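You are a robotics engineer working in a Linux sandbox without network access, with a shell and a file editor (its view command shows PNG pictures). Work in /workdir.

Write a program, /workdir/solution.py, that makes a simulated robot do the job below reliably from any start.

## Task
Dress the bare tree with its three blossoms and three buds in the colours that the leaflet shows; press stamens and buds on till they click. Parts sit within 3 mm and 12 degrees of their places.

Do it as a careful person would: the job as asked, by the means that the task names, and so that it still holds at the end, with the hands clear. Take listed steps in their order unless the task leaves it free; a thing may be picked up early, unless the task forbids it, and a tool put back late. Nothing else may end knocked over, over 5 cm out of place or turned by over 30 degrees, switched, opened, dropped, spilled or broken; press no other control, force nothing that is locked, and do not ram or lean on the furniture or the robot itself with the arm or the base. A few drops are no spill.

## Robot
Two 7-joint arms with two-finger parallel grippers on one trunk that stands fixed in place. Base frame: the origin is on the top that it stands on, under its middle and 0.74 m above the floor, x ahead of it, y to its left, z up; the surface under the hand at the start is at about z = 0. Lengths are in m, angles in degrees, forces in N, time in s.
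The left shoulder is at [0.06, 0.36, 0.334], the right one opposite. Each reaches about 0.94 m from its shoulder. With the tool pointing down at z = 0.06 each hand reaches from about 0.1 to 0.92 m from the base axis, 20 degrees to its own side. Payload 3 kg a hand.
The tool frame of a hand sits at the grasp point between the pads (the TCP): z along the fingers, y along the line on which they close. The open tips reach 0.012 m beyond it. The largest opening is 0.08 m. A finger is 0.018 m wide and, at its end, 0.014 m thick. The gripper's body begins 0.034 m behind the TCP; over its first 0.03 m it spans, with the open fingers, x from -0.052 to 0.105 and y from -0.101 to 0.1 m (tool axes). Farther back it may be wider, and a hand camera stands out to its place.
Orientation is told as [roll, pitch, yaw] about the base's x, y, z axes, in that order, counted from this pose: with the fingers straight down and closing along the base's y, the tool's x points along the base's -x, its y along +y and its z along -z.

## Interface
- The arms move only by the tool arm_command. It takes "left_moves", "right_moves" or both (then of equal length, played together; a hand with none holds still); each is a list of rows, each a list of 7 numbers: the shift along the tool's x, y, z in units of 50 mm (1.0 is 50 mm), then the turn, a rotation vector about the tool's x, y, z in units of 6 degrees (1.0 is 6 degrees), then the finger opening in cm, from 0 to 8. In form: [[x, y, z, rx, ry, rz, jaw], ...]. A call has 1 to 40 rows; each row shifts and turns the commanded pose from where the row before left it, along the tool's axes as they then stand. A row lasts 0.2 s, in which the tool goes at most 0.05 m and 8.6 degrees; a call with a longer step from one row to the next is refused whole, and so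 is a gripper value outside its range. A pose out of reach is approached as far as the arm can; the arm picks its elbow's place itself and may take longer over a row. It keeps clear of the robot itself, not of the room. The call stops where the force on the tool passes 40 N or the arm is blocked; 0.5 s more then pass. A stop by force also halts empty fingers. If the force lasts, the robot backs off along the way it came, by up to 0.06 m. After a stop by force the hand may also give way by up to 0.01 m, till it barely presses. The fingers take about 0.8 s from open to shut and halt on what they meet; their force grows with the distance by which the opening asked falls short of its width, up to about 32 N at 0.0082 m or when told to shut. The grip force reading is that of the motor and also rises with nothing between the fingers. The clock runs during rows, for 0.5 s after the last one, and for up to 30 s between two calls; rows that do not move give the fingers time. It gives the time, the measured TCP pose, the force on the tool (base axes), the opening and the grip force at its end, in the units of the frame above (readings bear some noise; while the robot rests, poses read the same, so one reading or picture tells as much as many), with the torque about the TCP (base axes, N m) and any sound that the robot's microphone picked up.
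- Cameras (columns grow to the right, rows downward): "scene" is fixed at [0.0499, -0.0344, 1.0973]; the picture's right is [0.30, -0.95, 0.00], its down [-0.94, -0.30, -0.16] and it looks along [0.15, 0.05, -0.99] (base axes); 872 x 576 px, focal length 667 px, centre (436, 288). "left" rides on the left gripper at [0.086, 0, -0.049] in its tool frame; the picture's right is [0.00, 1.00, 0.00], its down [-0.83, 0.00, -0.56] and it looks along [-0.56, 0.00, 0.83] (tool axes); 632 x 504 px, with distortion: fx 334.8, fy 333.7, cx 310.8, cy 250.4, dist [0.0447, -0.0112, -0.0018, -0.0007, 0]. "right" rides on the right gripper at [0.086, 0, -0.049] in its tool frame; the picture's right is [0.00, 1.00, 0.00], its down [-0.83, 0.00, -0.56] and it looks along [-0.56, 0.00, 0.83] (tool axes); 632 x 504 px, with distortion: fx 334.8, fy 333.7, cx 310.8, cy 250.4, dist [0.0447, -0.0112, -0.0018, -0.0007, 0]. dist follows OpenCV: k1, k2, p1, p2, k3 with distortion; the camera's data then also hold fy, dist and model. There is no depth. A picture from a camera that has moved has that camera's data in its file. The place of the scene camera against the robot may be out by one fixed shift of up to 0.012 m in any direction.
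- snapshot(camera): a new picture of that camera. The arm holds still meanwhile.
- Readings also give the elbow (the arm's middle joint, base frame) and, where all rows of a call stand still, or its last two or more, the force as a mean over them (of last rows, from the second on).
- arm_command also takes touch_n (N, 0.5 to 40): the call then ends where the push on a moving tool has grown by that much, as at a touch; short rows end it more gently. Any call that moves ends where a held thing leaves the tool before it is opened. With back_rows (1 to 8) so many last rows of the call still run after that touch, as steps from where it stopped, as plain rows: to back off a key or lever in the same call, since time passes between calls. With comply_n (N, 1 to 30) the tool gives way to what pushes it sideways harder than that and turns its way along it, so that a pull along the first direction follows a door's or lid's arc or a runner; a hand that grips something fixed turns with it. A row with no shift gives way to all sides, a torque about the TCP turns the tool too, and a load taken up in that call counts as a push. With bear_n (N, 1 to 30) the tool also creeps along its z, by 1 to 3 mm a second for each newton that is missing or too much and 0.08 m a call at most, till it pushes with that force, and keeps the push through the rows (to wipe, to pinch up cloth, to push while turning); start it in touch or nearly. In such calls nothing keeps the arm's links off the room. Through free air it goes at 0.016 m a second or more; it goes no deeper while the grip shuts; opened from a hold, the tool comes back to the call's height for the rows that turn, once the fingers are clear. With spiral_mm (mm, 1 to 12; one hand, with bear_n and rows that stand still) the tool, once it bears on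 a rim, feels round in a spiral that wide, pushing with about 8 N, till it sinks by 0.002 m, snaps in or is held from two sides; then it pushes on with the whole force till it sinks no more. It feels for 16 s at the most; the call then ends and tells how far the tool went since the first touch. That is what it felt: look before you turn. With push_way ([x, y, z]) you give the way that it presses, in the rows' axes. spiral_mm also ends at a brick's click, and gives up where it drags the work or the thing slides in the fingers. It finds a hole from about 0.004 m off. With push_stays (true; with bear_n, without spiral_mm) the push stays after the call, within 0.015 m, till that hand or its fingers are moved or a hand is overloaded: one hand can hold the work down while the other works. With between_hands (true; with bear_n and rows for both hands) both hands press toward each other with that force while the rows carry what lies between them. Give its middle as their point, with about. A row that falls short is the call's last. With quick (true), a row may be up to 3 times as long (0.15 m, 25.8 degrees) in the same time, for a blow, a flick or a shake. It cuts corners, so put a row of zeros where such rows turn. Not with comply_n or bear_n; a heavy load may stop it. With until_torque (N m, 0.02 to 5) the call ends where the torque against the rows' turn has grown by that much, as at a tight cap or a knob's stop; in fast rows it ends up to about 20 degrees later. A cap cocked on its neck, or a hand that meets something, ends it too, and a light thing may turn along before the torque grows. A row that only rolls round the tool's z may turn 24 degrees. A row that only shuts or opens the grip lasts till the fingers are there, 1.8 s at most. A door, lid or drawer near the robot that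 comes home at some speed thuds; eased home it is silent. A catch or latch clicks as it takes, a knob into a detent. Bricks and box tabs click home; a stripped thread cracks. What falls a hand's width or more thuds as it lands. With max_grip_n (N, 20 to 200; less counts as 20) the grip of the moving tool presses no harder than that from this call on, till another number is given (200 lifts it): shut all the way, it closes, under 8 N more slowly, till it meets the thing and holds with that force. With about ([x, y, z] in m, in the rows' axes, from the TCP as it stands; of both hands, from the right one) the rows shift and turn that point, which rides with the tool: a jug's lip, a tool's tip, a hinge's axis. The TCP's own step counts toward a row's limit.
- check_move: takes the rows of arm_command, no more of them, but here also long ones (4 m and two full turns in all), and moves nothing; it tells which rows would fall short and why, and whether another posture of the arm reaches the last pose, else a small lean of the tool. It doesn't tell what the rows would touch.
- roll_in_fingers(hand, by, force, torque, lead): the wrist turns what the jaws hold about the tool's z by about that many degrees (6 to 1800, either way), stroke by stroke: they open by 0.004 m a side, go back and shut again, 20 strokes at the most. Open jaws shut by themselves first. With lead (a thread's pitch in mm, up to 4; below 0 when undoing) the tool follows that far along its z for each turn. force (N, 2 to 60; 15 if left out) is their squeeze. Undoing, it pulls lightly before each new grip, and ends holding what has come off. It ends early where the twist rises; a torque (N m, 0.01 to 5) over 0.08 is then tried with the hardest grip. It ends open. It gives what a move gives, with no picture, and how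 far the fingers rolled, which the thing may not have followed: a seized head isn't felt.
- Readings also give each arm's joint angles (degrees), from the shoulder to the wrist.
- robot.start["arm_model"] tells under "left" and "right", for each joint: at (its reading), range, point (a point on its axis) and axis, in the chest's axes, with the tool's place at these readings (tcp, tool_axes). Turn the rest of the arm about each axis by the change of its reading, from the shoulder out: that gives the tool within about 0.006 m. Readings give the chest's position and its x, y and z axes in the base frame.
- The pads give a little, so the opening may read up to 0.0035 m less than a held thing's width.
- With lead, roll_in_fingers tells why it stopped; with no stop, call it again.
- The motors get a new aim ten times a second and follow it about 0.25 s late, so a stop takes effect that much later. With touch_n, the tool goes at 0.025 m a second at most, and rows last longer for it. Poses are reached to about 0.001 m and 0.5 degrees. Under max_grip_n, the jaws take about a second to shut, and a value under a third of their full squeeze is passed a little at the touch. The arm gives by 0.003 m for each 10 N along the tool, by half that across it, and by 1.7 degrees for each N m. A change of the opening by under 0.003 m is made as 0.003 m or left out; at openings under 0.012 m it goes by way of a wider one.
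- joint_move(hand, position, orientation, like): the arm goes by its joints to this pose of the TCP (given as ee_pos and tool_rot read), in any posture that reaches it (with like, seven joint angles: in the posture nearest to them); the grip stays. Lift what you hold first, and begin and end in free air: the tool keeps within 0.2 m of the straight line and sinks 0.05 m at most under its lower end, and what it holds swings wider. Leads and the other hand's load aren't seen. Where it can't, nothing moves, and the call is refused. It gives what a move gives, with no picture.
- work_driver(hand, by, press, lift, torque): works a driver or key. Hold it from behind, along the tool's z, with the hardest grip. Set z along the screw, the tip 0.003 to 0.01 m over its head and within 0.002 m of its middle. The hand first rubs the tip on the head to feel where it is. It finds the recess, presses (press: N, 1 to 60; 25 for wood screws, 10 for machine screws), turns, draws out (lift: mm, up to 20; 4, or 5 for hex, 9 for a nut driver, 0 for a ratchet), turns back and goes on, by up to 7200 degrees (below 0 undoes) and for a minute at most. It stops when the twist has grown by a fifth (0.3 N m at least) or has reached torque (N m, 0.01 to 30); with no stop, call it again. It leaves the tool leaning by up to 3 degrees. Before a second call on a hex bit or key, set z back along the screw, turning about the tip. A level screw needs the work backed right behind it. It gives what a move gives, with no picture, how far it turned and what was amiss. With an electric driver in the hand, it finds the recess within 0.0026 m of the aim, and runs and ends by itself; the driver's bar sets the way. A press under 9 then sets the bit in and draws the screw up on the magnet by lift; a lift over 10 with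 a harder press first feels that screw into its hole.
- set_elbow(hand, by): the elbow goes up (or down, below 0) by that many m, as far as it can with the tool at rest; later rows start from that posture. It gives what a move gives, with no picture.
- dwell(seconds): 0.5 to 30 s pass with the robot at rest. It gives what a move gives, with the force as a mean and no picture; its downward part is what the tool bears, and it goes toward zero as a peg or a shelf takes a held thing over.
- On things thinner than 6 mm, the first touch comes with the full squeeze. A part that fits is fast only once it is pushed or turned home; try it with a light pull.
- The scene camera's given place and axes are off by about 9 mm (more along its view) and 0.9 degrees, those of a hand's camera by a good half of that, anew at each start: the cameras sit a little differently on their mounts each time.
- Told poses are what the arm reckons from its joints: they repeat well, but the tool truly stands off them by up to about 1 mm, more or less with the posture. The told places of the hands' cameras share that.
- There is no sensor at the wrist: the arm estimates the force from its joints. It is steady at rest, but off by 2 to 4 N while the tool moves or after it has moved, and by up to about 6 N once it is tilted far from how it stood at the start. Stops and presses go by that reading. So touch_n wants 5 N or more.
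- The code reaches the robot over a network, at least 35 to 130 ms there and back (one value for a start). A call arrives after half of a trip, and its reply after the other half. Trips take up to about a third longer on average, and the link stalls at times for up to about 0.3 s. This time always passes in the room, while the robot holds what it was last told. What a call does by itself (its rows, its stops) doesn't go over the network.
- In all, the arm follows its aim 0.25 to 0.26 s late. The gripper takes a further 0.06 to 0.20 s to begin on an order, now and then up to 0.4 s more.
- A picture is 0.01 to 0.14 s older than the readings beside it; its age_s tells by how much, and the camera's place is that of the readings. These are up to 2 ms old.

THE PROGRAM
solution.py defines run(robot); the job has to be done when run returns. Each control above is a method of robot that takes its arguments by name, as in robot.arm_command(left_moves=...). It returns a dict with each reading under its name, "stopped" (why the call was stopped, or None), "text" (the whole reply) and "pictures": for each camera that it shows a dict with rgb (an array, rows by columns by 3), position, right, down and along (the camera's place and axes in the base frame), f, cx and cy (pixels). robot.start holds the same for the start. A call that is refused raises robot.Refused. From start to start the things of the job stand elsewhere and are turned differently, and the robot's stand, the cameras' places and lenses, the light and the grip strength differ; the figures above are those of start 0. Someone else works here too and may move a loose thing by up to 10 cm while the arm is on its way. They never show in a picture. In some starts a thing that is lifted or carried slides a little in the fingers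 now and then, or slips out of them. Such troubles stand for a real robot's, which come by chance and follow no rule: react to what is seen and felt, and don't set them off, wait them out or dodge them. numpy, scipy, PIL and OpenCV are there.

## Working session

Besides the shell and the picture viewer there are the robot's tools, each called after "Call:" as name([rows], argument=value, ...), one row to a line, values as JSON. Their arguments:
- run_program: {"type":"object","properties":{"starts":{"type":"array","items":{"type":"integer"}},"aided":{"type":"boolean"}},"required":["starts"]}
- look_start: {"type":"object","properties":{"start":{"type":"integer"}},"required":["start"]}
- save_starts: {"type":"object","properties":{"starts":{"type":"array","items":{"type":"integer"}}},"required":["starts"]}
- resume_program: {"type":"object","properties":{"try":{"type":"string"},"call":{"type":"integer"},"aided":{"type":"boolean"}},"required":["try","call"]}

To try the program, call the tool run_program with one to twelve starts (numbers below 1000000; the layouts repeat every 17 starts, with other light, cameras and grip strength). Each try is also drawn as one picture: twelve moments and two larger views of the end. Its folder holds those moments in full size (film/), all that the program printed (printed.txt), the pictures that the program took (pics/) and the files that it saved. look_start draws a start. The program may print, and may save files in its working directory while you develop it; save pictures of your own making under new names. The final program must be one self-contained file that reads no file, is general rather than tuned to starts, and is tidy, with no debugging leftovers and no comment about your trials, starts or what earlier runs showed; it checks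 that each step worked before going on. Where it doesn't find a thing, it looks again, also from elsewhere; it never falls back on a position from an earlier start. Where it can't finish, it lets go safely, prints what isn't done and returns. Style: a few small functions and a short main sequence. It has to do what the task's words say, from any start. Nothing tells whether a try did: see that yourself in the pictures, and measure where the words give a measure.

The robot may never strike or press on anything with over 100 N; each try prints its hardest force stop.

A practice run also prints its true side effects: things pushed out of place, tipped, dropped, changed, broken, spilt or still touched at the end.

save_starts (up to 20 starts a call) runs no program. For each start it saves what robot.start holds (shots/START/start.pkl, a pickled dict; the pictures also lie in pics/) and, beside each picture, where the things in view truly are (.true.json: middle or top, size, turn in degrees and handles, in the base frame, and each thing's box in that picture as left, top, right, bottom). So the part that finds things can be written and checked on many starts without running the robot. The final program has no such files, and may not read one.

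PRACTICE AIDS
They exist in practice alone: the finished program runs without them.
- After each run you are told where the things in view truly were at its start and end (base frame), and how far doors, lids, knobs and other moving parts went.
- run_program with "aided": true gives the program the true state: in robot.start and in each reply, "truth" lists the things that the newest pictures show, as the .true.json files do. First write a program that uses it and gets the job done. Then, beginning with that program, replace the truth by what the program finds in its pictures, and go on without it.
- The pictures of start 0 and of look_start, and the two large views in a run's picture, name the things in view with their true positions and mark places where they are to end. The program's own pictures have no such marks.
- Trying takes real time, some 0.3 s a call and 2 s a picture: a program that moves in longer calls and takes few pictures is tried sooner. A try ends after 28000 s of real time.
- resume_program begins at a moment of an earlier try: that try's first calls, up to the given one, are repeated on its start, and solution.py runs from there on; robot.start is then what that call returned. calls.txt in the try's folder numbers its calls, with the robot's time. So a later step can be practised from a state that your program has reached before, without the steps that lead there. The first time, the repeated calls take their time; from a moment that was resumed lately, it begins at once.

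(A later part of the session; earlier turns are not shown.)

```bash
cd /workdir; cat src/c_scene.py src/d_parts.py
```

```text
# ---------------------------------------------------------------- board and leaflet

BOARD_HALF = np.array([0.15, 0.38, 0.0])
BOARD_LEVEL = 0.009
PANEL_LEVEL = 0.059
PANEL_SCALE = 0.548
PAGE = turn([0, 1, 0], -60)


def blobs(mask, least, closing=1):
    """The convex hulls of the mask's patches that cover at least so many pixels."""
    mask = cv2.morphologyEx(mask.astype(np.uint8), cv2.MORPH_CLOSE, np.ones((closing, closing)))
    hulls = map(cv2.convexHull, cv2.findContours(mask, cv2.RETR_EXTERNAL, cv2.CHAIN_APPROX_SIMPLE)[0])
    return [hull for hull in hulls if cv2.contourArea(hull) >= least]


def middle_of(hull):
    moments = cv2.moments(hull)
    return np.array([moments['m10'], moments['m01']]) / moments['m00']


def find_board(pictures, pot):
    """The rough pose of the board under the pot, which is bluer than the gravel."""
    places = grid(span(0.3, 0.005) + pot.p[0], span(0.65, 0.005) + pot.p[1], [BOARD_LEVEL])[:, :, 0]
    grey, seen = 0, 0.01
    for picture in pictures:
        colours, shown = top_view(picture, places)
        grey, seen = grey + np.clip(blueness(colours) + 0.15, 0, 0.25) * shown, seen + shown
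    return best_rectangle(grey / seen, places, BOARD_HALF, heading(pot.R[:, 0]) + span(6, 3))[0]


def fit_board(pictures, start):
    return fit_outline(pictures, [corners(BOARD_HALF)], blueness, 0.1, start, [0.02, 0.02, 0, 0, 0, 3], (16, 8, 4, 2))


def grey_balance(pictures, places):
    """Gains that make these grey places look neutral to the camera that took the pictures."""
    views = [top_view(picture, places[None]) for picture in pictures]
    colours = np.concatenate([np.zeros((1, 3))] + [colours[shown] for colours, shown in views]) + 1
    return np.median(colours[:, 1:2] / colours, 0).astype(np.float32)


def fit_panel(pictures, start):
    frame = corners([0.0342, 0.0685, 0]) @ PAGE.T
    return fit_outline(pictures, [frame], lambda rgb: -np.log(rgb[..., 0] + 6), 0.4, start,
                       [0.02, 0.02, 0.002, 0, 0, 10], (14, 9, 5, 3, 2, 1.5))


def find_panel(pictures, pot):
    """The level pose at the middle of the leaflet's blue-framed view from above, or None."""
    fits = []
    for picture in pictures:
        for hull in blobs(blueness(picture.rgb) > 0.2, 1200, 9):
            place = picture.on_level(middle_of(hull), PANEL_LEVEL)[0]
            if pot.inner(place)[0] > 0.1 and picture.shows(hull).all():
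                fits.append(fit_panel([picture], Pose(place, pot.R)))
    panel, support = max(fits, key=lambda fit: fit[1], default=(None, 0))
    return panel if support > 0.6 else None

# ---------------------------------------------------------------- parts

@dataclass(frozen=True)
class Kind:
    """A sort of part."""
    name: str
    family: str
    profile: tuple     # (radius, height) pairs
    hold: float        # the height at which it is gripped when it stands
    side_hold: float   # the same when it lies
    steady: float      # the tilt from which it still falls upright
    rise: float        # how high its base sits over its peg's seat

    @property
    def radius(self):
        return max(radius for radius, _ in self.profile)

    @property
    def height(self):
        return self.profile[-1][1]

    @property
    def body(self):
        return turned_body(self.profile)


HUB_HEIGHT = 0.009
LARGE = Kind('large ring', 'ring', ((0.010, 0), (0.021, 0.005), (0.028, 0.014), (0.028, 0.018)), 0.019, 0.017, 95, 0)
SMALL = Kind('small ring', 'ring', ((0.008, 0), (0.015, 0.004), (0.0195, 0.011), (0.0195, 0.015)),
             0.018, 0.014, 95, HUB_HEIGHT)
STAMEN = Kind('stamen', 'stamen', ((0.0069, 0), (0.0068, 0.0218)), 0.021, 0.016, 19, 0.018)
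BUD = Kind('bud', 'bud', ((0.0074, 0), (0.0096, 0.004), (0.0104, 0.008), (0.0106, 0.016), (0.0083, 0.024), (0.0021, 0.0307)),
           0.018, 0.017, 19, 0)
HUB_TOP = turned_body([(0.0078, HUB_HEIGHT)])


@dataclass(eq=False)
class Part:
    """A part whose pose has its origin in the middle of its base."""
    kind: Kind
    colour: str
    pose: Pose
    sure: bool = False

    @property
    def middle(self):
        return self.pose.at([0, 0, self.kind.height / 2])

    @property
    def tilt(self):
        return angle(self.pose.axis, UP)

    def __str__(self):
        return f'{self.colour} {self.kind.name}'


@dataclass(frozen=True)
class Job:
    """A part that is to sit on a peg."""
    peg: int
    kind: Kind
    colour: str

    def fits(self, part):
        return (part.kind, part.colour) == (self.kind, self.colour)

    def __str__(self):
        return f'{self.colour} {self.kind.name} on peg {self.peg + 1}'


def standing(kind, middle, axis=UP):
    return Pose(middle - axis * kind.height / 2, frame_along(axis))


def limeness(rgb):
    """Naught for wood, board and paper; above it for hubs and stamens, below it for pink and red."""
    red, blue = tints(rgb)
    return -blue - 1.5 * red


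def petal_colour(colours):
    red, blue = tints(np.median(colours.reshape(-1, 3), 0))
    return 'white' if red < 0.35 else 'pink' if blue > 0.13 * red else 'red'


def circle(pose, radius, count=40):
    around = np.arange(count) * 2 * np.pi / count
    return pose.outer(radius * np.c_[np.cos(around), np.sin(around), np.zeros(count)])


def likeness_to(picture, places):
    """A score that is highest for the colour that the picture shows at these places."""
    colour = np.log(np.median(picture.sample(places[None])[0], 0) + 6)

    def likeness(rgb):
        change = np.log(rgb + 6) - colour
        return -abs(change.mean(-1)) - 4 * change.std(-1)

    return likeness


def petal_reach(picture, top, radius, slack):
    """How far the petals reach all round the z axis of `top`, sought about the given radius."""
    near, far = (picture.project(circle(top, r)) for r in (radius, radius + 0.001))
    scale, likeness = length(far - near) / 0.001, likeness_to(picture, circle(top, radius - slack - 0.002))
    return radius + edges(picture, likeness, near, unit(far - near), slack * scale.mean())[0] / scale


def ring_at(picture, hub):
    """The ring round a hub that is seen at this place."""
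    facing = Pose(hub, frame_along(unit(picture.camera.p - hub)))
    reach = np.percentile(petal_reach(picture, facing, 0.023, 0.008), 65)
    colour = petal_colour(picture.sample(circle(facing, 0.0125)[None]))
    return Part(LARGE if reach > 0.0232 else SMALL, colour, Pose(hub - HUB_HEIGHT * UP, np.eye(3)))


def sightings(picture, rest):
    """The parts in a picture, roughly placed; `rest` tells where a ray meets a loose part."""
    rgb = cv2.GaussianBlur(picture.rgb, (0, 0), 0.8)
    (red, blue), lime = tints(rgb), limeness(rgb)
    yellow = (blue < -0.55) & (red > 0) & (lime > 0.25)
    pale = (lime > 0.14) & ~cv2.dilate(np.uint8(yellow | (red < -0.2)), np.ones((5, 5))).astype(bool)
    hubs, parts = [], []
    for mark, mask in (('hub', cv2.medianBlur(np.uint8(pale), 3)), ('yellow', yellow), ('rosy', lime < -0.7)):
        for hull in blobs(mask, 30, 3):
            place = rest(picture, middle_of(hull)) if in_plain_view(picture, hull[:, 0]).all() else None
            if place is None:
                continue
            rays = unit(picture.bearings(hull))
            size = length(place - picture.camera.p) * length(rays[:, None] - rays).max()
            if mark == 'hub' and 0.010 < size < 0.026 and cv2.contourArea(hull) > 0.04 * cv2.arcLength(hull, True) ** 2:
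                hubs.append(middle_of(hull))
                parts.append(ring_at(picture, place))
            elif mark == 'yellow' and 0.011 < size < 0.05:
                parts.append(Part(STAMEN, 'yellow', standing(STAMEN, place)))
            elif mark == 'rosy' and 0.015 < size < 0.07 and all(cv2.pointPolygonTest(hull, hub, True) < -2 for hub in hubs):
                colour = petal_colour(lookup(rgb, (hull + middle_of(hull)) / 2))
                kind = BUD if size < 0.032 and colour == 'pink' else SMALL if size < 0.047 else LARGE
                parts += [Part(kind, colour, standing(kind, place))] if colour != 'white' else []
    return parts


def with_petals(pictures, part):
    """The same part; a ring has its x axis turned towards the tip of one of its five petals."""
    if part.kind.family != 'ring':
        return part
    top = part.pose @ Pose((part.kind.height - 0.002) * UP, np.eye(3))
    reach = sum(petal_reach(picture, top, part.kind.radius - 0.001, 0.003) for picture in pictures)
    return replace(part, pose=part.pose.moved(np.r_[0, 0, 0, 0, 0, -np.angle(np.fft.fft(reach)[5]) / 5]))


def hubness(rgb):
    return np.clip(limeness(rgb), 0, 0.25) + 0.5 * np.log(rgb[..., 1] + 30)


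def yellowness(rgb):
    return (rgb[..., 0] - rgb[..., 2]) / (rgb[..., 0].mean(1, keepdims=True) + 20)


def budness(rgb):
    """Pink or green, with the seam between the two closed up."""
    return cv2.morphologyEx(np.clip(abs(limeness(rgb)), 0, 1.2), cv2.MORPH_CLOSE, np.ones((1, 9)))


LOOKS = {'ring': (hubness, 0.08), 'stamen': (yellowness, 0.12), 'bud': (budness, 0.25)}


def fit_part(pictures, kind, pivot, starts, spread, **options):
    """The best fit from some first guesses at the part's pose; `spread` counts in the pivot's frame."""
    body = HUB_TOP if kind.family == 'ring' else kind.body
    fits = []
    for start in starts:
        inner = pivot.inverse @ start
        pose, support = fit_outline(pictures, [inner.outer(body)], *LOOKS[kind.family], pivot, spread, **options)
        fits.append((pose @ inner, support))
    return max(fits, key=lambda fit: fit[1])


def beads(pictures, pose):
    """How orange the rim of a stamen is at the end that the pose takes for its top."""
    rim = circle(pose @ Pose(0.021 * UP, np.eye(3)), 0.0058)
    return sum(np.sort(tints(picture.sample(rim[None])[0])[0])[-14:].mean() for picture in pictures)


def misfit(pictures, ring):
    """By how many pixels the outline of the ring misses the edge of the petals."""
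    misses = []
    for picture in pictures:
        points, normals = outline(picture, ring.pose.outer(ring.kind.body))
        likeness = likeness_to(picture, circle(ring.pose @ Pose(0.005 * UP, np.eye(3)), 0.013))
        misses.append(abs(edges(picture, likeness, picture.project(points), normals, 10)[0]).mean())
    return np.mean(misses)


def crossing(pictures, places):
    """The point nearest to the rays from the cameras through these places, and its distance from them."""
    eyes = np.array([picture.camera.p for picture in pictures])
    rays = unit(np.array(places) - eyes)
    across = np.eye(3) - rays[:, :, None] * rays[:, None]
    point = np.linalg.solve(across.sum(0), np.einsum('kij,kj->i', across, eyes))
    return point, length(np.einsum('kij,kj->ki', across, point - eyes)).max()


def measure(pictures, seen):
    """The exact pose of a part from its sightings in some pictures, or None if they do not agree."""
    kind, ring = seen[0].kind, seen[0].kind.family == 'ring'
    mark = HUB_HEIGHT if ring else kind.height / 2
    point, miss = crossing(pictures, [part.pose.at(mark * UP) for part in seen])
    if miss > 0.006:
        return None
    leans = [(0, 0)] + [(lean, way) for lean in ((40,) if ring else (90,)) for way in range(0, 360, 60 if ring else 30)]
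    frames = [turn(UP, way) @ turn([0, 1, 0], lean) for lean, way in leans + ([] if ring else [(180, 0)])]
    starts = [Pose(point - mark * R[:, 2], R) for R in frames]
    pose, support = fit_part(pictures, kind, Pose(point, np.eye(3)), starts, [0.005] * 3 + [30] * 3)
    if support < 0.5:
        return None
    ends = [pose, pose @ Pose((HUB_HEIGHT if ring else kind.height) * UP, turn([1, 0, 0], 180))]
    if ring:
        best = min((Part(size, seen[0].colour, end, True) for size in (LARGE, SMALL) for end in ends),
                   key=lambda part: misfit(pictures, part))
        return best if misfit(pictures, best) < 4.5 else None
    return Part(kind, seen[0].colour, max(ends, key=lambda end: beads(pictures, end)) if kind is STAMEN else pose, True)
```

```bash
cd /workdir; cat src/e_world.py src/f_look.py
```

```text
# ---------------------------------------------------------------- room to move

def spheres(radius, *values):
    places = table(*values)
    return np.c_[places, np.full(len(places), radius)]


HAND = np.concatenate([
    spheres(0.010, [-0.016, 0, 0.016], span(0.092, 0.0115), [-0.044]),
    spheres(0.032, [0], span(0.072, 0.024), [-0.075]),
    spheres(0.006, [-0.046], span(0.039, 0.013), [-0.051, -0.066, -0.084]),
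    spheres(0.018, [0.096], [-0.008, 0.008], [-0.057, -0.07]),
    spheres(0.018, [0.05, 0.072], [0], [-0.078]),
    spheres(0.052, [0], [0], [-0.125, -0.165, -0.205, -0.25, -0.3])])
FINGER = np.concatenate([
    spheres(0.0005, span(0.0085, 0.0085), [0.0005, 0.007, 0.0135], [0.0115, 0.003, -0.006]),
    spheres(0.002, span(0.009, 0.009), [0.004, 0.013, 0.024], [-0.015, -0.026])])

FOREARM = np.array([(0, 0, 0.056), (0, 0.04, 0.054), (0, 0.082, 0.052), (0.06, 0.09, 0.04), (0.12, 0.085, 0.04),
                    (0.18, 0.05, 0.048), (0.23, 0, 0.06), (0.3, 0, 0.062), (0.37, 0, 0.062)])


def hand_spheres(jaw, load=None):
    """Spheres (x, y, z, radius) in the tool's frame that stand for the hand and what it holds."""
    finger = FINGER + [0, jaw / 2, 0, 0]
    carried = load.pose.outer(load.kind.body[::4]) if load else np.zeros((0, 3))
    return np.concatenate([HAND, finger, finger * [1, -1, 1, 1], np.c_[carried, np.full(len(carried), 0.0005)]])


@dataclass
class Solid:
    """A box of these half sizes, widened in its x and y by a radius; gaps from it count `ease` times."""
    pose: Pose
    half: tuple
    radius: float = 0.0
    ease: float = 1.0

    def distance(self, points):
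        out = np.maximum(abs(self.pose.inner(points)) - self.half, 0)
        return np.hypot(np.maximum(np.hypot(out[..., 0], out[..., 1]) - self.radius, 0), out[..., 2])


def rod(start, end, radius):
    start, end = np.asarray(start), np.asarray(end)
    return Solid(Pose((start + end) / 2, frame_along(unit(end - start))), (0, 0, length(end - start) / 2), radius)


def block(pose, low, high):
    return Solid(pose @ Pose(np.add(low, high) / 2, np.eye(3)), np.subtract(high, low) / 2)


def part_solid(part, margin=0.002):
    kind = part.kind
    if part.sure:
        return rod(part.pose.at([0, 0, -margin]), part.pose.at([0, 0, kind.height + margin]), kind.radius + margin)
    return rod(part.middle - 0.014 * UP, part.middle + 0.014 * UP, max(kind.radius, kind.height / 2) + 0.005)


def gaps(solids, places, radii):
    """For each row of spheres, the least distance from the solids; 0.03 stands for plenty."""
    middles = places.mean(1)
    reach = (length(places - middles[:, None]) + radii).max(1) + 0.03
    least = np.full(len(places), 0.03)
    for solid in solids:
        near = np.flatnonzero(solid.distance(middles) < reach)
        if len(near):
            least[near] = np.minimum(least[near], solid.ease * (solid.distance(places[near]) - radii).min(1))
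    return least


def hand_gaps(solids, tools, hand):
    return gaps(solids, tools.outer(hand[:, :3]), hand[:, 3])


def link_gaps(solids, arm, joints):
    """The same for the forearm and the elbow at these joint angles."""
    points, axes, _ = arm.chain.forward(joints)
    along, aside = arm.chain.sense * axes[:, None, 4], arm.chain.sense * axes[:, None, 5]
    places = points[:, None, 5] - FOREARM[:, :1] * along + FOREARM[:, 1:2] * aside
    return gaps(solids, np.concatenate([places, points[:, None, 3]], 1), np.r_[FOREARM[:, 2], 0.115])


SEATS = np.array([(-0.022, 0.092, 0.067), (-0.036, 0.004, 0.081), (-0.030, -0.084, 0.061),
                  (0.044, 0.058, 0.097), (0.040, -0.034, 0.109), (0.040, -0.108, 0.089)])
PEGS = [(0.0024, 0.026)] * 3 + [(0.0033, 0.009)] * 3
PETAL_HEADING = -85
ORIGIN = Pose(np.zeros(3), np.eye(3))


class World:
    """What is known of the table: loose parts, jobs done, and the poses of pot, board and leaflet."""

    def __init__(self, arms):
        self.arms, self.loose, self.done, self.snags, self.upset = arms, [], [], [], False
        self.pot = self.board = self.panel = self.focus = None
        self.seats, self.marks, self.surveys = SEATS, [], 0
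        self.chance = np.random.default_rng(0)

    def floor(self):
        board = [block(self.board, -BOARD_HALF - 0.02 * UP, BOARD_HALF)] if self.board else []
        return [block(ORIGIN, [-2, -2, -1], [2, 2, 0])] + board

    def level(self, places, margin=0.0):
        """The height of the gravel, the board or the table at these places."""
        tops = ((self.pot, GRAVEL_HALF), (self.board, BOARD_HALF))
        return np.max([pose.p[2] * (abs(pose.inner(places)) < half + margin)[..., :2].all(-1) for pose, half in tops], 0)

    def leaflet(self):
        return block(self.panel @ Pose(np.zeros(3), PAGE), [-0.09, -0.088, -0.2], [0.245, 0.34, 0.002])

    def tree(self):
        solids = [block(self.pot, [-0.065, -0.128, -0.05], [0.065, 0.128, -0.002])]
        for seat, (radius, height) in zip(self.pot.outer(SEATS), PEGS):
            solids += [rod(self.pot.at([0, 0, 0.015]), seat - 0.022 * UP, 0.014),
                       rod(seat - 0.03 * UP, seat - 0.004 * UP, 0.032)]
        return solids

    def dressing(self, but=None):
        """The pegs and what is on them."""
        solids = [rod(seat, seat + (height + 0.003) * UP, radius + 0.004)
                  for k, (seat, (radius, height)) in enumerate(zip(self.pot.outer(SEATS), PEGS)) if k != but]
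        return solids + [part_solid(self.seated(job)) for job in self.done if job.peg != but]

    def seated(self, job, pot=None):
        """The job's part as it is to sit."""
        place = (pot or self.pot).at(self.seats[job.peg] + job.kind.rise * UP)
        return Part(job.kind, job.colour, Pose(place, np.eye(3)), True)

    def mistwist(self, kind, headings):
        """By how much a ring with a petal at these headings is turned against the leaflet's drawing."""
        return (kind.family == 'ring') * abs(wrap(headings - heading(self.pot.R[:, 0]) - PETAL_HEADING, 72))

    def robot(self, arm):
        """The post between the arms, and the zones that the robot keeps this arm out of while the other is parked."""
        zones = []
        for other in self.arms:
            foot = other.chain.shoulder * [1, 1, 0]
            zones += [rod(foot, foot + 0.1 * UP, 0.1), rod(foot, foot + 0.42 * UP, 0.093),
                      block(Pose(foot, np.eye(3)), [-0.16, -0.1, 0], [0.03, 0.1, 0.1])]
            if other is not arm:
                points = other.chain.forward(other.parked_joints)[0][0]
                zones += [rod(points[1], points[3], 0.11), rod(points[3], points[5], 0.13),
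                          rod(foot + 0.2 * UP, foot + 0.42 * UP, 0.125),
                          block(other.parking, [-0.12, -0.12, -0.3], [0.13, 0.12, 0.03])]
        post = [rod([0, 0, 0], [0, 0, 0.14], 0.075), rod([0, 0, 0], [-0.05, 0, 1.0], 0.04)]
        return post + [replace(zone, ease=3) for zone in zones]

    def obstacles(self, arm, but=None):
        """All but the floor; `but` is a loose part or the number of a peg to leave out."""
        solids = self.robot(arm) + [part_solid(part) for part in self.loose if part is not but]
        solids += self.tree() + self.dressing(but) if self.pot else [block(ORIGIN, [0.1, -1, 0], [1, 1, 0.2])]
        solids.append(self.leaflet() if self.panel else block(ORIGIN, [0.54, -1, 0], [1, 1, 0.27]))
        back, side = self.board.p[:2] + [0.37, -0.65] if self.board else (0.68, -0.56)
        return solids + [block(ORIGIN, [back, -2, 0], [2, 2, 2]), block(ORIGIN, [-2, -2, 0], [2, side, 2]),
                         block(ORIGIN, [-2, -2, 0], [-0.1, 2, 0.35])]

    def rest(self, picture, pixel):
        """Where a loose part seen at this pixel would lie, or None where none can be seen."""
        place = picture.on_level(pixel, self.pot.p[2] + 0.009)[0]
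        for _ in range(2):
            place = picture.on_level(pixel, self.level(place) + 0.009)[0]
        off = place - self.board.p
        ray = np.linspace(place + 0.004 * UP, picture.camera.p, 80)
        dressed = [part_solid(self.seated(job), 0.008) for job in self.done]
        hidden = any(solid.distance(ray).min() == 0 for solid in [self.leaflet(), *dressed])
        return place if place[0] > -0.1 and off[0] < 0.39 and -0.68 < off[1] < 0.6 and not hidden else None


def reachable(world, arm, legs, jaw, load=None, but=None):
    """For options that each pass through the poses of `legs`, a list of stacks.

    Gives the least gap to the obstacles, below naught for an option that will not do, and the
    joint angles at the first pose.
    """
    obstacles, floor, hand = world.obstacles(arm, but), world.floor(), hand_spheres(jaw, load)
    room, joints = np.full(len(legs[0].p), 0.03), np.zeros((len(legs[0].p), 7))
    for tools in legs[::-1]:
        alive = np.flatnonzero(room > 0)
        grounded = hand_gaps(floor, tools[alive], hand_spheres(jaw)) < 0.0005
        room[alive] = np.minimum(room[alive], np.where(grounded, -1, hand_gaps(obstacles, tools[alive], hand)))
    alive, angles = np.flatnonzero(room > 0), None
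    for k, tools in enumerate(legs if len(alive) else []):
        angles, reached = arm.chain.solve(tools[alive], angles)
        relaxed = (abs(angles[:, 2]) < 45) & (abs(angles[:, 4]) < 105) & (abs(angles[:, 6] - arm.chain.middle[6]) < 151.5)
        room[alive] = np.minimum(room[alive], np.where(reached & relaxed, link_gaps(obstacles + floor, arm, angles), -1))
        joints[alive] = angles if k == 0 else joints[alive]
    for dead_end in arm.dead_ends:
        room[abs(joints - dead_end).max(1) < 12] = -1
    return room, joints


def waypoints(world, arm, goal, joints, margin):
    """Free poses between, above and about the hand and its goal, with their joints; the finer the margin, the more."""
    poses = [Pose(np.array([x, y * arm.side, 0.42]), attitude(0)) for x, y in ((0.42, 0.4), (0.45, 0.1))]
    between = zip(np.linspace(arm.pose.p, goal.p, 7), arm.chain.forward(np.linspace(arm.joints, joints, 7))[2].R)
    poses += [Pose(place + lift * UP, R) for place, R in between for lift in (0.01, 0.04)]
    for end, height in itertools.product((arm.pose, goal), (0.12, 0.18, 0.25, 0.33, 0.42)):
        out = (end.p - arm.chain.shoulder) * [1, 1, 0]
        place = end.p * [1, 1, 0] + unit(out) * max(0.34 - length(out), 0) + height * UP
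        poses += [Pose(place, R) for R in (end.R, turn_onto(end.axis, -UP) @ end.R) if height > end.p[2] - 0.02]
        for *shift, lean in world.chance.uniform([-1, -1, 0, 0], [1, 1, 2, 1], (round(0.05 / margin), 4)):
            poses.append(Pose(end.p + 0.3 * height * np.array(shift), turn(unit(world.chance.normal(size=3)), 20 * lean) @ end.R))
    room, joints = reachable(world, arm, [stack(poses)], max(arm.jaw, arm.width), arm.load)
    return stack(poses)[room > margin], joints[room > margin]


def passable(arm, solids, start, end, margin):
    """Whether the joints can go straight from one posture to another.

    The arm keeps the margin from all things, except near an end that is closer to them. The
    hand neither strays nor sags, and does not swing what it holds far round.
    """
    path = np.linspace(start, end, 8 + int(abs(end - start).sum() / 4))
    tools, hand = arm.chain.forward(path)[2], hand_spheres(max(arm.jaw, arm.width), arm.load)
    stray = length(tools.p - np.linspace(tools.p[0], tools.p[-1], len(path))).max()
    lowest = (tools.outer(hand[:, :3])[..., 2] - hand[:, 3]).min(1)
    swing = angle(tools.R[:, None, 2], tools.R[[0, -1], 2]).min(1).max()
    if stray > 0.17 or 1.1 * lowest.min() < lowest[[0, -1]].min() - 0.005 or (arm.load and swing > 45):
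        return False
    room = np.minimum(hand_gaps(solids, tools, hand), link_gaps(solids, arm, path))
    near_end = [room[k] - 0.002 + 0.1 * length(tools.p - tools.p[k]) for k in (0, -1)]
    return (room >= np.minimum(np.min(near_end, 0), margin)).all()


def next_step(costs, clear, here):
    """The first step of the cheapest chain of clear steps from this node to the last one, or None."""
    while True:
        route, onward = [here], dijkstra(costs, indices=len(costs) - 1, return_predecessors=True)[1]
        while onward[route[-1]] >= 0:
            route.append(onward[route[-1]])
        blocked = next((step for step in zip(route, route[1:]) if not clear(*step)), None)
        if not blocked:
            return route[1] if route[1:] else None
        costs[blocked] = costs[blocked[::-1]] = np.inf


def carry(arm, goal, joints):
    """Swing there, in short stages if the hand holds a part, so as not to fling it; tells whether that worked."""
    path = np.linspace(arm.joints, joints, 40)
    tools = arm.chain.forward(path)[2]
    run = np.r_[0, np.cumsum(length(np.diff(tools.p, axis=0)))]
    stages = int(np.ceil(run[-1] / 0.07)) if arm.load else 1
    for k in np.searchsorted(run, np.linspace(0, run[-1], stages + 1)[1:-1]):
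        arm.swing(tools[k], path[k])
    return arm.swing(goal, joints)


def travel(world, arm, goal, joints):
    """Take the hand to a pose by a short way through waypoints that touches nothing; a part is kept low."""
    solids = world.obstacles(arm) + world.floor()
    for margin in (0.012, 0.006, 0.002):
        poses, angles = waypoints(world, arm, goal, joints, margin)
        poses, angles = [*poses, arm.pose, goal], np.vstack([angles, arm.joints, joints])
        risk = 0.5 + 8 * bool(arm.load) * stack(poses).p[:, 2]
        clear = functools.cache(lambda a, b: passable(arm, solids, angles[a], angles[b], margin))
        here, costs, refusals = len(angles) - 2, length(angles[:, None] - angles) * (risk[:, None] + risk) + 10, 0
        while refusals < 2 and (step := next_step(costs, clear, here)) is not None:
            if carry(arm, poses[step], angles[step]):
                here = step
            else:
                long, refusals = costs[here] > 0.6 * costs[here, step], refusals + 1
                costs[here, long] = costs[long, here] = np.inf
                poses[here], angles[here] = arm.pose, arm.joints
                clear.cache_clear()
        if here == len(angles) - 1:
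            return
    arm.dead_ends.append(joints)
    raise Trouble(f'the {arm.name} arm finds no free way')


# ---------------------------------------------------------------- looking

SURVEY = (((0.40, 0.34), 0, 34), ((0.2, 0.41), 5, 50), ((0.36, 0.10), 0, 34), ((0.13, 0.17), -25, 56))
SHIFTS = ((0, 0), (0.06, -0.08), (0.03, 0.08), (0.08, 0))
GRAVEL_VIEWS = (((0, 0), -65, 0), ((0, 0), 0, 0), ((0, 0), 65, 0), ((0.04, -0.07), 0, 25), ((0.04, 0.07), 0, 25),
                ((-0.02, 0), 0, -18))


def visit(world, arm, pose):
    """Go to a pose if it is free and in reach; tells whether the hand is there."""
    room, joints = reachable(world, arm, [stack([pose])], arm.jaw, arm.load)
    if room[0] > 0:
        go(world, arm, pose, joints[0])
    return room[0] > 0


def park(world, arm):
    if not arm.arrived(arm.parking):
        travel(world, arm, arm.parking, arm.parked_joints[0])


def go(world, arm, goal, joints):
    """Park the other arm, so that this one has the table to itself, and travel."""
    for other in world.arms:
        if other is not arm:
            park(world, other)
    travel(world, arm, goal, joints)


def survey(world):
    """Pictures of the whole table from high above, each with the arm that took it; the views differ each time."""
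    shift, shots = SHIFTS[world.surveys % len(SHIFTS)], []
    world.surveys += 1
    for arm in world.arms:
        for (x, y), yaw, pitch in SURVEY:
            target = np.array([x + shift[0], y * arm.side + shift[1], 0])
            if visit(world, arm, aimed_at(target, 0.41, attitude(yaw * arm.side, pitch))):
                shots.append((arm, arm.snap()))
    return shots


def developed(shots, only=None):
    return [arm.develop(shot) for arm, shot in shots if only in (None, arm)]


def balance(world, shots, places):
    for arm in world.arms:
        arm.gains = arm.gains * grey_balance(developed(shots, arm), places)


def find_tree(world, shots):
    """Find pot and board, and set the cameras' colours by them."""
    pot = find_pot(developed(shots))
    if not pot:
        raise Trouble('the tree is not to be seen')
    balance(world, shots, pot.outer(table(span(0.045, 0.005), span(0.11, 0.005), [0])))
    board = find_board(developed(shots), pot)
    balance(world, shots, board.outer(table(span(0.13, 0.01), np.add.outer([-0.26, 0.26], span(0.09, 0.01)).ravel(), [0])))
    world.pot, world.board = pot, fit_board(developed(shots), board)[0]


def peg_bodies(peg):
    radius, height = PEGS[peg]
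    return [turned_body([(radius, 0.002), (radius, height - 0.001), (radius - 0.0008, height)]),
            turned_body([(0.0039, -0.011), (0.0082, 0)])]


def study_tree(world, arm):
    """Calibrate this arm's camera on the gravel, and measure the pot and the pegs with it."""
    facing, pictures = heading(world.pot.p - arm.chain.shoulder) / 2, []
    for (x, y), yaw, pitch in GRAVEL_VIEWS:
        if visit(world, arm, Pose(world.pot.p + [x, y, 0.175], attitude(yaw + facing * (pitch <= 0), pitch))):
            pictures.append(arm.look())
    arm.mount, level = calibrate(pictures, world.pot)
    world.pot, support = fit_pot(pictures, Pose(np.r_[world.pot.p[:2], level], world.pot.R))
    fits = [fit_outline(pictures, peg_bodies(peg), greenness, 0.15, world.pot.moved(np.r_[seat, 0, 0, 0]),
                        [0.003] * 3 + [0] * 3, (5, 3, 2, 1.5)) for peg, seat in enumerate(SEATS)]
    if support < 0.3 or min(support for _, support in fits) < 0.15:
        raise Trouble('the pegs are not where the pot says')
    world.seats = world.pot.inner(np.array([pose.p for pose, _ in fits]))
    world.marks = [landmarks(picture, world.pot) for picture in pictures]
    return pictures


def viewpoints(world, arm, target, clear):
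    """Free poses for this hand's camera with so clear a sight of the target, their joints and how poor they are."""
    yaw, pitch, distance = table(range(0, 360, 20), (5, 20, 35, 50, 65), (0.17, 0.23, 0.32)).T
    tools = aimed_at(target, distance, attitude(yaw, pitch))
    room, joints = reachable(world, arm, [tools], 0.08)
    sight = np.linspace(target + 0.015 * UP, tools.at(CAMERA_AT), 24, axis=1)
    free = gaps(world.tree() + world.dressing() + world.robot(arm) + [world.leaflet()], sight, 0.0)
    good = (room > 0.012) & (free >= clear)
    return tools[good], joints[good], (1000 * distance + 5000 * (0.03 - free) + abs(pitch - 35))[good]


def look_twice(world, target):
    """Two pictures of a place from different sides, by the nearer hand if it can; none if neither hand can."""
    arms = sorted(world.arms, key=lambda arm: length(arm.chain.shoulder - target))
    for clear, arm in itertools.product((0.002, 0), arms):
        tools, joints, poor = viewpoints(world, arm, target, clear)
        rays = tools.R @ CAMERA_LOOKS
        apart = angle(rays[:, None], rays)
        if (apart > 25).any():
            cost = (poor + 0.5 * length(joints - arm.joints))[:, None] + poor + 0.5 * length(joints[:, None] - joints)
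            cost = cost + 10 * np.maximum(40 - apart, 0) + world.chance.uniform(0, 30 if clear else 300, cost.shape)
            for k in np.unravel_index(np.argmin(np.where(apart > 25, cost, np.inf)), cost.shape):
                go(world, arm, tools[k], joints[k])
                yield arm.look()
            return


def read_leaflet(world):
    """The parts as they are to sit on the tree, each with its peg, in the leaflet's order."""
    for arm in sorted(world.arms, key=lambda arm: length(arm.pose.p - world.panel.p)):
        if visit(world, arm, aimed_at(world.panel.p, 0.24, attitude(heading(world.panel.R[:, 0])))):
            picture = arm.look()
            panel, support = fit_panel([picture], world.panel)
            if support > 0.6:
                world.panel = panel
                return (printed_rings(picture, panel, LARGE) + printed_rings(picture, panel, SMALL)
                        + [Job(peg, STAMEN, 'yellow') for peg in (0, 1, 2)] + [Job(peg, BUD, 'pink') for peg in (3, 4, 5)])
    raise Trouble('the leaflet cannot be read')


def printed_rings(picture, panel, kind):
    """Which colour of ring of this size the leaflet's view from above shows on each blossom's peg."""
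    page, redness = panel @ Pose(np.zeros(3), PAGE), []
    for seat in SEATS[:3]:
        middle = page @ Pose(PANEL_SCALE * seat * [1, 1, 0], np.eye(3))
        petals = picture.sample(circle(middle, PANEL_SCALE * (kind.radius - 0.0055))[None])
        redness.append(-np.median(blueness(petals)))
    return [Job(peg, kind, ('white', 'pink', 'red')[rank]) for peg, rank in enumerate(np.argsort(np.argsort(redness)))]


def gather(parts):
    """One part for each cluster of sightings: a measured one, else of the sort that most of them name."""
    found = []
    while parts:
        near = [part for part in parts if length(part.middle - parts[0].middle) < 0.022 - 0.008 * part.sure]
        found.append(max(near, key=lambda part: (part.sure, sum(str(part) == str(other) for other in near))))
        parts = [part for part in parts if part not in near]
    return found


def list_loose(world, pictures):
    world.loose = gather([part for picture in pictures for part in sightings(picture, world.rest)])


def settled(world, part):
    """A part that seems to stand, lie or stand on its head on a level top is set exactly on it."""
    kind, quarters = part.kind, round(part.tilt / 90)
    axis, height = (unit(part.pose.axis * [1, 1, 0]), kind.radius) if quarters == 1 else ((1 - quarters) * UP, kind.height / 2)
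    levels = world.level(circle(Pose(part.middle, np.eye(3)), kind.profile[0][0]))
    if angle(axis, part.pose.axis) > 15 or np.ptp(levels) > 0 or abs(part.middle[2] - height - levels[0]) > 0.003:
        return part
    return replace(part, pose=standing(kind, np.r_[part.middle[:2], levels[0] + height], axis))


def inspect(world, part):
    """Look closely at where a part should lie, and put down what lies about there instead."""
    world.loose.remove(part)
    world.loose.append(replace(part, sure=False))
    pictures = list(look_twice(world, part.middle))
    first, second = [sightings(picture, world.rest) for picture in pictures] or ([], [])
    pairs = [(a, b) for a, b in itertools.product(first, second) if a.kind.family == b.kind.family
             and max(length(a.middle - part.middle), length(b.middle - part.middle)) < 0.07]
    measured = [with_petals(pictures, settled(world, found)) for pair in pairs if (found := measure(pictures, pair))]
    world.loose = gather(measured + world.loose[:-1] + first + second)
```

```bash
cd /workdir; cat src/h_mount.py src/dev.py drop.py lib.py; cat sm.py fn.sh
```

```text
# ---------------------------------------------------------------- putting parts on the tree

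def stroke(job):
    """How far a part travels from the tip of its peg to its place."""
    return PEGS[job.peg][1] - job.kind.rise


def headroom(job):
    """How far over its place a part's threading ends; under a small ring the blossom leaves the fingers no room."""
    return 0.006 if job.kind is SMALL else 0.002


def ways_to_peg(world, arm, job):
    """Free poses over the job's peg from which this hand can go straight down, best first, with their joints."""
    yaws = np.arange(0, 360, 5)
    home = world.seated(job).pose.at((job.kind.hold + headroom(job) - 0.002) * UP)
    tools = Pose(np.tile(home, (len(yaws), 1)), attitude(yaws))
    above = tools.shifted((stroke(job) + 0.03) * UP)
    room, joints = reachable(world, arm, [above, tools], 2 * job.kind.radius + 0.012, but=job.peg)
    strain = np.maximum(25 - np.minimum(joints - arm.chain.low, arm.chain.high - joints), 0).sum(1)
    twist = world.mistwist(job.kind, heading((tools @ arm.load.pose).R[..., 0])) if arm.load else 0
    cost = (5000 * np.maximum(0.015 - room, 0) + strain + 0.8 * twist ** 2 + 0.1 * length(joints - arm.joints)
            + world.chance.uniform(0, 8, len(yaws)))
    return [(above[k], joints[k]) for k in np.argsort(cost) if room[k] > 0.001]


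def in_fingers(arm, picture):
    """The held part's pose in the tool's frame, as the picture shows it."""
    tool, load = arm.pose, arm.load
    pose, support = fit_part([picture], load.kind, tool, [tool @ load.pose], [0.001, 0.001, 0.001, 1, 3, 0])
    held = tool.inverse @ pose
    if support < 0.25 or angle(held.axis, -UP) > 15:
        raise Trouble(f'the {load} has slipped in the fingers')
    return held


def aim_at_peg(world, arm, job):
    """The tool pose that sets the held part in its place, from one picture of both the part and the tree."""
    picture = arm.look()
    pot = track(picture, world.pot, world.marks)
    if length(pot.p - world.pot.p) > 0.006 or angle(pot.R[:, 0], world.pot.R[:, 0]) > 3:
        raise Upset('the tree has moved')
    held = in_fingers(arm, picture)
    arm.load = replace(arm.load, pose=held)
    R = frame_along(arm.aim.R @ held.axis).T @ arm.aim.R
    return Pose(world.seated(job, pot).pose.p - R @ held.p, R)


def thread(arm, job, home):
    """Bring the part down over its peg, feeling round for the peg if it lands on its tip."""
    goal = home.shifted(headroom(job) * UP)
    if not arm.glide(home.shifted((stroke(job) + 0.004) * UP), 0.005, touch_n=6):
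        raise Trouble(f'something is in the way of the {job}')
    arm.glide(goal, 0.0012, touch_n=5)
    if arm.pose.p[2] > goal.p[2] + 0.002 and arm.holding:
        arm.command([np.zeros(6)] * 3, goal, bear_n=8, spiral_mm=3)
        arm.aim = arm.pose
    if arm.pose.p[2] > goal.p[2] + 0.003 or not arm.holding:
        raise Trouble(f'the {job} does not find its way')


def press_home(arm, job, level, idle):
    """Press a stamen or a bud down, a little harder each time, till it clicks or bears more than any click takes."""
    while not arm.clicked and arm.push - idle < 30:
        goal = arm.aim.shifted(-0.0015 * UP)
        if arm.pose.p[2] < level - 0.005:
            raise Trouble(f'the {job} does not click')
        arm.glide(goal)
        if arm.state['stopped']:
            raise Trouble(f'pressing the {job} was cut short')
        arm.aim = goal
    arm.glide(Pose(np.r_[arm.aim.p[:2], arm.pose.p[2]], arm.aim.R))


def sits(world, job, picture):
    """Whether the picture shows the job's part in its place."""
    place = world.seated(job, track(picture, world.pot, world.marks)).pose
    pose, support = fit_part([picture], job.kind, place, [place], [0.001, 0.001, 0.001, 3, 3, 0])
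    return support > 0.3 and length(pose.p - place.p) < 0.003


def withdraw(arm, level):
    """Rise to this level, and leave the held part behind if it resists a light pull."""
    clear = Pose(np.r_[arm.aim.p[:2], level], arm.aim.R)
    arm.glide(Pose(np.r_[arm.aim.p[:2], arm.pose.p[2]], arm.aim.R))
    if not arm.glide(clear, 0.002, touch_n=6):
        let_go(arm, clear)


def press_with_fingertips(world, arm, job):
    """Press home a stamen or a bud that has come to stand loose on its peg."""
    start, idle = arm.aim, arm.push
    top = Pose(world.seated(job).pose.at((job.kind.height + TIP) * UP), start.R)
    arm.set_jaw(0)
    try:
        arm.glide(top.shifted(0.003 * UP), 0.002, touch_n=5)
        press_home(arm, job, top.p[2], idle)
    finally:
        arm.glide(start)


def secure(world, arm, job):
    """Whether the part is in its place under this hand; a stamen or a bud that has not clicked is pressed home."""
    if not sits(world, job, arm.look()) and not arm.clicked:
        return False
    arm.load = None
    if job.kind.family != 'ring' and not arm.clicked:
        press_with_fingertips(world, arm, job)
    return True


def mount(world, arm, job):
    """Put the part that this hand holds upright on its peg, and see that it sits there."""
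    ways, part = ways_to_peg(world, arm, job), arm.load
    if not ways:
        raise Trouble(f'the {arm.name} arm does not get to peg {job.peg + 1}')
    go(world, arm, *ways[0])
    home, level, idle, arm.clicked = aim_at_peg(world, arm, job), arm.aim.p[2], arm.push, False
    try:
        thread(arm, job, home)
        if job.kind.family != 'ring':
            press_home(arm, job, home.p[2], idle)
        let_go(arm, Pose(np.r_[arm.aim.p[:2], level], arm.aim.R))
    except Trouble:
        withdraw(arm, level)
        if arm.holding:
            raise
    if not secure(world, arm, job):
        note_loss(world, arm, part)
        raise Trouble(f'the {job} is not in its place')


def fell_on_peg(world, job):
    """Whether a part that got away near the job's peg has landed in its place."""
    near = [part for part in world.loose if job.fits(part) and length((part.middle - world.seated(job).middle)[:2]) < 0.035]
    for arm in world.arms if near else []:
        if ways := ways_to_peg(world, arm, job):
            arm.set_jaw(2 * job.kind.radius + 0.012)
            go(world, arm, *ways[0])
            arm.clicked = False
            if secure(world, arm, job):
                world.loose = [part for part in world.loose if part not in near]
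                return True
    return False




import pickle, time
np.set_printoptions(suppress=True, precision=4, linewidth=200)
import builtins
_log=[]
def print(*a, **k):
    if not _log: _log.append(open('log.txt','w'))
    builtins.print(*a, file=_log[0], flush=True)
class Spy:
    def __init__(s, robot):
        s.r = robot; s.start = {**robot.start, 'arm_model': robot.start.get('arm_model') or pickle.load(open('/workdir/shots/%d/start.pkl' % (int(os.getcwd().split('start')[-1]) % 17), 'rb'))['arm_model']}; s.Refused = robot.Refused; s.D = []; s.n = 0; s.last = robot.start; s.tag=''; s.truth=robot.start.get('truth')
    def __getattr__(s, name):
        f = getattr(s.r, name)
        def call(**kw):
            try: o = f(**kw)
            except s.Refused as e:
                s.n += 1; print(f'   [{s.n}] REFUSED', name, str(e)[:200], {k: np.round(v, 3).tolist() if k != 'hand' else v for k, v in kw.items() if 'moves' not in k}); raise
            s.n += 1
            if s.n > 1100: raise SystemError('too long')
            if name == 'snapshot':
                h = kw['camera']; s.truth = o.get('truth')
                s.D.append(dict(n=s.n, h=h, pic=o['pictures'][h], truth=o.get('truth'), tag=s.tag, state={k: v for k, v in s.last.items() if k not in ('pictures', 'text', 'truth', 'arm_model')}))
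            elif 't' in o:
                s.last = o
                h = kw.get('hand') or ('left' if 'left_moves' in kw else 'right')
                extra = ''
                if name == 'joint_move':
                    extra = f"err {np.linalg.norm(np.array(o[h+'_ee_pos'])-kw['position'])*1000:.1f} dq {np.abs(np.array(o[h+'_joint angles'])-kw['like']).max():.1f} J {np.round(o[h+'_joint angles']).astype(int).tolist()}"
                print(f"   [{s.n}] t={o['t']} {name[:5]} {h} {o[h+'_ee_pos']} {o[h+'_tool_rot']} F{o[h+'_ft_force']} w={o[h+'_width']} {extra} {(o['stopped'] or '')[:90]} {'HEARD '+str(o['heard']) if 'heard' in o else ''}")
            return o
        return call
    def save(s): pickle.dump(s.D, open('D.pkl', 'wb'))

import os
RESUME = None
def _pose(p): return None if p is None else (p.p, p.R)
def _kind(n): return {k.name: k for k in (LARGE, SMALL, STAMEN, BUD)}[n]
def keep(robot, w, jobs):
    job = lambda j: (j.peg, j.kind.name, j.colour)
    d = dict(poses={k: _pose(getattr(w, k)) for k in ('pot', 'board', 'panel')}, seats=w.seats, marks=w.marks, jobs=[job(j) for j in jobs], done=[job(j) for j in w.done],
             loose=[(p.kind.name, p.colour, _pose(p.pose), p.sure) for p in w.loose], arms=[(a.mount, a.gains, _pose(a.aim), a.jaw) for a in w.arms])
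    os.makedirs('world', exist_ok=True); pickle.dump(d, open(f'world/{robot.n}.pkl', 'wb')); print('KEPT', robot.n)
def restore(w, path=None):
    path = path or RESUME
    if not path: return None
    d = pickle.load(open(path, 'rb')); job = lambda j: Job(j[0], _kind(j[1]), j[2])
    for k, v in d['poses'].items(): setattr(w, k, Pose(*v))
    w.seats, w.marks, w.done = d['seats'], d['marks'], [job(j) for j in d['done']]
    w.loose = [Part(_kind(n), c, Pose(*p), s) for n, c, p, s in d['loose']]
    for a, (a.mount, a.gains, aim, a.jaw) in zip(w.arms, d['arms']): a.aim = Pose(*aim)
    return [job(j) for j in d['jobs']]


def _trace(name, show):
    f = globals()[name]
    def g(*a, **k):
        r = f(*a, **k); t = show(r, *a)
        if t: print(t)
        return r
    globals()[name] = g
_mm = lambda v: np.round(np.asarray(v) * 1000, 1)
_last = {}
def _dev_setup():
    global print
    _trace('fit_part', lambda r, *a: _last.update(pose=r[0], support=round(float(r[1]), 2)))
    _trace('measure', lambda r, p, seen: f"measure {seen[0]} {_last.get('support')} " + (f'{r.middle} {r.pose.axis}' if r else 'None'))
    _trace('still_there', lambda r, arm, part: f"still there {part} {r} {_mm(_last['pose'].p - part.pose.p)} {_last['support']}")
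    _trace('sits', lambda r, w, job, p: f"sits {job} {r} {_mm(_last['pose'].p - w.seated(job).pose.p)} {_last['support']}")
    _trace('in_fingers', lambda r, arm, p: f"in fingers {arm.load} was {_mm(arm.load.pose.p)} is {_mm(r.p)} {np.round(np.degrees(r.axis[:2]), 1)} {_last['support']}")
    _trace('track', lambda r, p, pot, m: f"track {_mm(r.p - pot.p)} {np.round(Rotation.from_matrix(pot.R.T @ r.R).as_rotvec(degrees=True), 2)}")
    _trace('fit_board', lambda r, *a: f'board {r[0].p} {r[1]:.2f}')
    _trace('study_tree', lambda r, w, arm: f'tree {arm.name} {arm.mount} {w.pot.p}')
    _trace('list_loose', lambda r, w, p: 'LOOSE ' + ', '.join(f'{p} {p.middle[:2].round(2)}' for p in w.loose))
    _trace('thread', lambda r, arm, job, home: f'threaded {_mm(arm.pose.p - home.p)}')
    take0, dress0, set_up0, run0 = take, dress, set_up, run
    def take1(world, part, grip):
        print('GRIP', part, part.pose.p, part.pose.axis, grip.arm.name, 'regrips', grip.regrips, 'cost', round(grip.cost)); return take0(world, part, grip)
    def set_up1(world):
        _last['jobs'] = restore(world) or set_up0(world); print('JOBS', [str(j) for j in _last['jobs']]); return _last['jobs']
    def dress1(world, job):
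        robot = world.arms[0].robot; robot.tag = str(job); keep(robot, world, _last['jobs']); print('JOB', job)
        dress0(world, job); print('RESULT', job, job in world.done)
    def run1(robot):
        robot = Spy(robot)
        try: run0(robot)
        finally: robot.save()
    globals().update(take=take1, dress=dress1, set_up=set_up1, run=run1)
def _drop_setup(prob=0.3, most=4):
    rng = np.random.default_rng(int(os.getcwd().split('start')[-1])); S = dict(n=0, armed=False)
    swing0, mount0 = Arm.swing, mount
    def mount1(world, arm, job):
        S.update(world=world, armed=S['n'] < most and rng.random() < prob)
        try: mount0(world, arm, job)
        finally: S['armed'] = False
    def swing1(self, goal, joints):
        r = swing0(self, goal, joints)
        if S['armed'] and self.holding and (abs(S['world'].pot.inner(self.pose.p)[:2]) < [0.075, 0.14]).all() and rng.random() < 0.6:
            S['n'] += 1; S['armed'] = False; print('Trying again: DROP', self.load, S['world'].pot.inner(self.pose.p))
            self.set_jaw(self.width + 0.01); self.set_jaw(0)
            raise Trouble(f'the {self.load} has slipped out of the fingers')
        return r
    Arm.swing = swing1; globals().update(mount=mount1)
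_drop_setup()
import glob,pickle,os
src=''.join(open(f).read()+'\n' for f in sorted(glob.glob('src/[a-z]_*.py')))
exec(compile(src,'all_src','exec'))
open('tmp/all_src.py','w').write(src)
from mont import mont
np.set_printoptions(suppress=True, precision=4, linewidth=200)
def runs(pat='runs/00[89]*'):
    for f in sorted(glob.glob(pat+'/D.pkl')):
        D=pickle.load(open(f,'rb')); s=int(f.split('start')[1].split('/')[0])
        yield s,D
LAY=pickle.load(open('tmp/layouts.pkl','rb'))
def draw(p,pose,bodies,half=40,scale=3,col=(255,255,0),centre=None):
    uv=p.project(pose.p if centre is None else centre); M=np.array([[scale,0,scale*(half-uv[0])],[0,scale,scale*(half-uv[1])]])
    im=cv2.warpAffine(np.clip(p.rgb[...,::-1]*1.3,0,255).astype(np.uint8),M,(2*half*scale,)*2,flags=cv2.INTER_CUBIC)
    for b in bodies:
        pts,_=outline(p,pose.outer(b))
        for q in p.project(pts)@M[:,:2].T+M[:,2]:
            x,y=np.round(q).astype(int)
            if 0<=x<len(im) and 0<=y<len(im): im[y,x]=col
    return im
C=pickle.load(open('tmp/C.pkl','rb')); W=pickle.load(open('tmp/W.pkl','rb'))
def pic(s,d): return Picture(d['pic'],C[s,d['h']][0],W[s]['g'][d['h']])
def scatter(groups,lim,size=700):
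    im=np.full((size,size,3),255,np.uint8)
    P=lambda x,y:(int((x-lim[0])/(lim[1]-lim[0])*size),int((lim[3]-y)/(lim[3]-lim[2])*size))
    for v in np.arange(-3,3,0.1 if lim[1]-lim[0]<1.6 else 0.5):
        cv2.line(im,P(v,-9),P(v,9),(225,)*3); cv2.line(im,P(-9,v),P(9,v),(225,)*3)
        cv2.putText(im,f'{v:.1f}',(P(v,0)[0],size-3),0,0.35,(0,0,0)); cv2.putText(im,f'{v:.1f}',(0,P(0,v)[1]),0,0.35,(0,0,0))
    for pts,col,r in groups:
        for x,y in pts: cv2.circle(im,P(x,y),r,col,-1)
    return im
class FakeRobot:
    def __init__(s,n): s.start=pickle.load(open(f'shots/{n%17}/start.pkl','rb'))
def fake_world(s):
    r=FakeRobot(s); st=dict(r.start); w=World([Arm(r,n,st) for n in('left','right')])
    T=LAY[s%17]
    if s in W: w.pot=Pose(*C[s,'left'][1:]); w.board=Pose(*W[s]['board']); w.panel=Pose(*W[s]['panel'])
    return w
KIND={'large petal ring':LARGE,'small petal ring':SMALL,'stamen':STAMEN,'flower bud':BUD}
def closeups(pat='runs/01[12]*'):
    for f in sorted(glob.glob(pat+'/cal.pkl')):
        c=pickle.load(open(f,'rb')); D=pickle.load(open(f.replace('cal.pkl','D.pkl'),'rb')); s=int(f.split('start')[1].split('/')[0])
        w=fake_world(s)
        for k in('pot','board','panel'): setattr(w,k,Pose(*c[k]))
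        for tag in sorted({d['tag'] for d in D if d['tag'].startswith('part')}):
            dd=[d for d in D if d['tag']==tag]
            if len(dd)<2: continue
            P=[Picture(d['pic'],*c['m'][d['h']]) for d in dd]
            aim=P[0].on_level(P[0].middle,0.015)[0]
            t=min([t for d in dd for t in d['truth'] if t['name'] in KIND],key=lambda t:length(aim-t['centre']))
            yield s,w,P,t
def true_axis(t): return turn(UP,t['yaw'])@turn([1,0,0],t['tilt'])@UP
def _dev():
    g=dict(globals()); exec(open('src/dev.py').read(),g); return g['restore']
restore=_dev()
def run_world(folder,n):
    s=int(folder.split('start')[-1]); r=FakeRobot(s); st=dict(r.start); w=World([Arm(r,k,st) for k in('left','right')])
    ks=sorted(int(f[:-4]) for f in os.listdir(folder+'/world')); k=max([k for k in ks if k<=n] or ks[:1])
    w.jobs=restore(w,f'{folder}/world/{k}.pkl'); return w
def shots_of(folder): return {d['n']:d for d in pickle.load(open(folder+'/D.pkl','rb'))}
def marked(folder,word):
    """(snapshot, line) for the log lines that begin with the word"""
    D=shots_of(folder); import re; n=0
    for l in open(folder+'/log.txt'):
        m=re.match(r'   \[(\d+)\]',l)
        if m: n=int(m[1])
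        elif l.startswith(word) and n+1 in D: yield D[n+1],l.strip()
def at_shot(folder,d):
    w=run_world(folder,d['n']); arm=w.arms[d['h']=='right']; arm.state.update(d['state']); return w,arm,arm.develop(d['pic'])
import json
def saved(folder,lo=1,hi=10**6):
    """(number, hand, shot) from a run's own pics folder"""
    out=[]
    for f in sorted(glob.glob(folder+'/pics/*.json'),key=lambda f:int(os.path.basename(f).split('_')[0])):
        n,h=os.path.basename(f)[:-5].split('_')[:2]
        if lo<=int(n)<=hi and h in('left','right') and 'true' not in f:
            d=json.load(open(f)); d['rgb']=cv2.imread(f[:-5]+'.png')[...,::-1]; out.append((int(n),h,d))
    return out
import sys,glob,re
for f in sorted(glob.glob('runs/'+sys.argv[1]+'*/log.txt')):
    L=open(f).read().split('\n'); n=0; ev=[]
    for l in L:
        m=re.match(r'   \[(\d+)\]',l)
        if m: n=int(m[1])
        if l.startswith(('TROUBLE','Trying again')): ev.append(f'{n}: {l[l.index(" ",7):]}')
        if 'REFUSED' in l: ev.append(f'{n}: refused')
        if re.search('HEARD (?!snap)',l): ev.append(f'{n}: '+l[l.index('HEARD'):])
        if 'passed its limit' in l or 'blocked' in l or 'fell short' in l: ev.append(f'{n}: '+l[l.index('stopped'):][:70] if 'stopped' in l else l[-70:])
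        if l.startswith('Not done'): ev.append(l)
    c=lambda w:sum(l.startswith(w) for l in L)
    print(f[5:-8],'grips',c('GRIP'),'spirals',sum('it sank' in l or 'felt' in l for l in L),'|',' | '.join(ev[:int(sys.argv[2]) if sys.argv[2:] else 14]))
f () 
{ 
    awk -v a=$2 -v b=$3 '{if(match($0,/^   \[[0-9]+\]/)){n=substr($0,5,RLENGTH-5)+0} if(n>=a&&n<=b)print}' runs/$1/log.txt | sed -E "s/joint_move it found no way there; nothing moved//; s/'(hand|position|orientation)': //g; s/F\[[^]]*\] //; s/t=[0-9.]+ //" | cut -c1-${4:-170}
}
```

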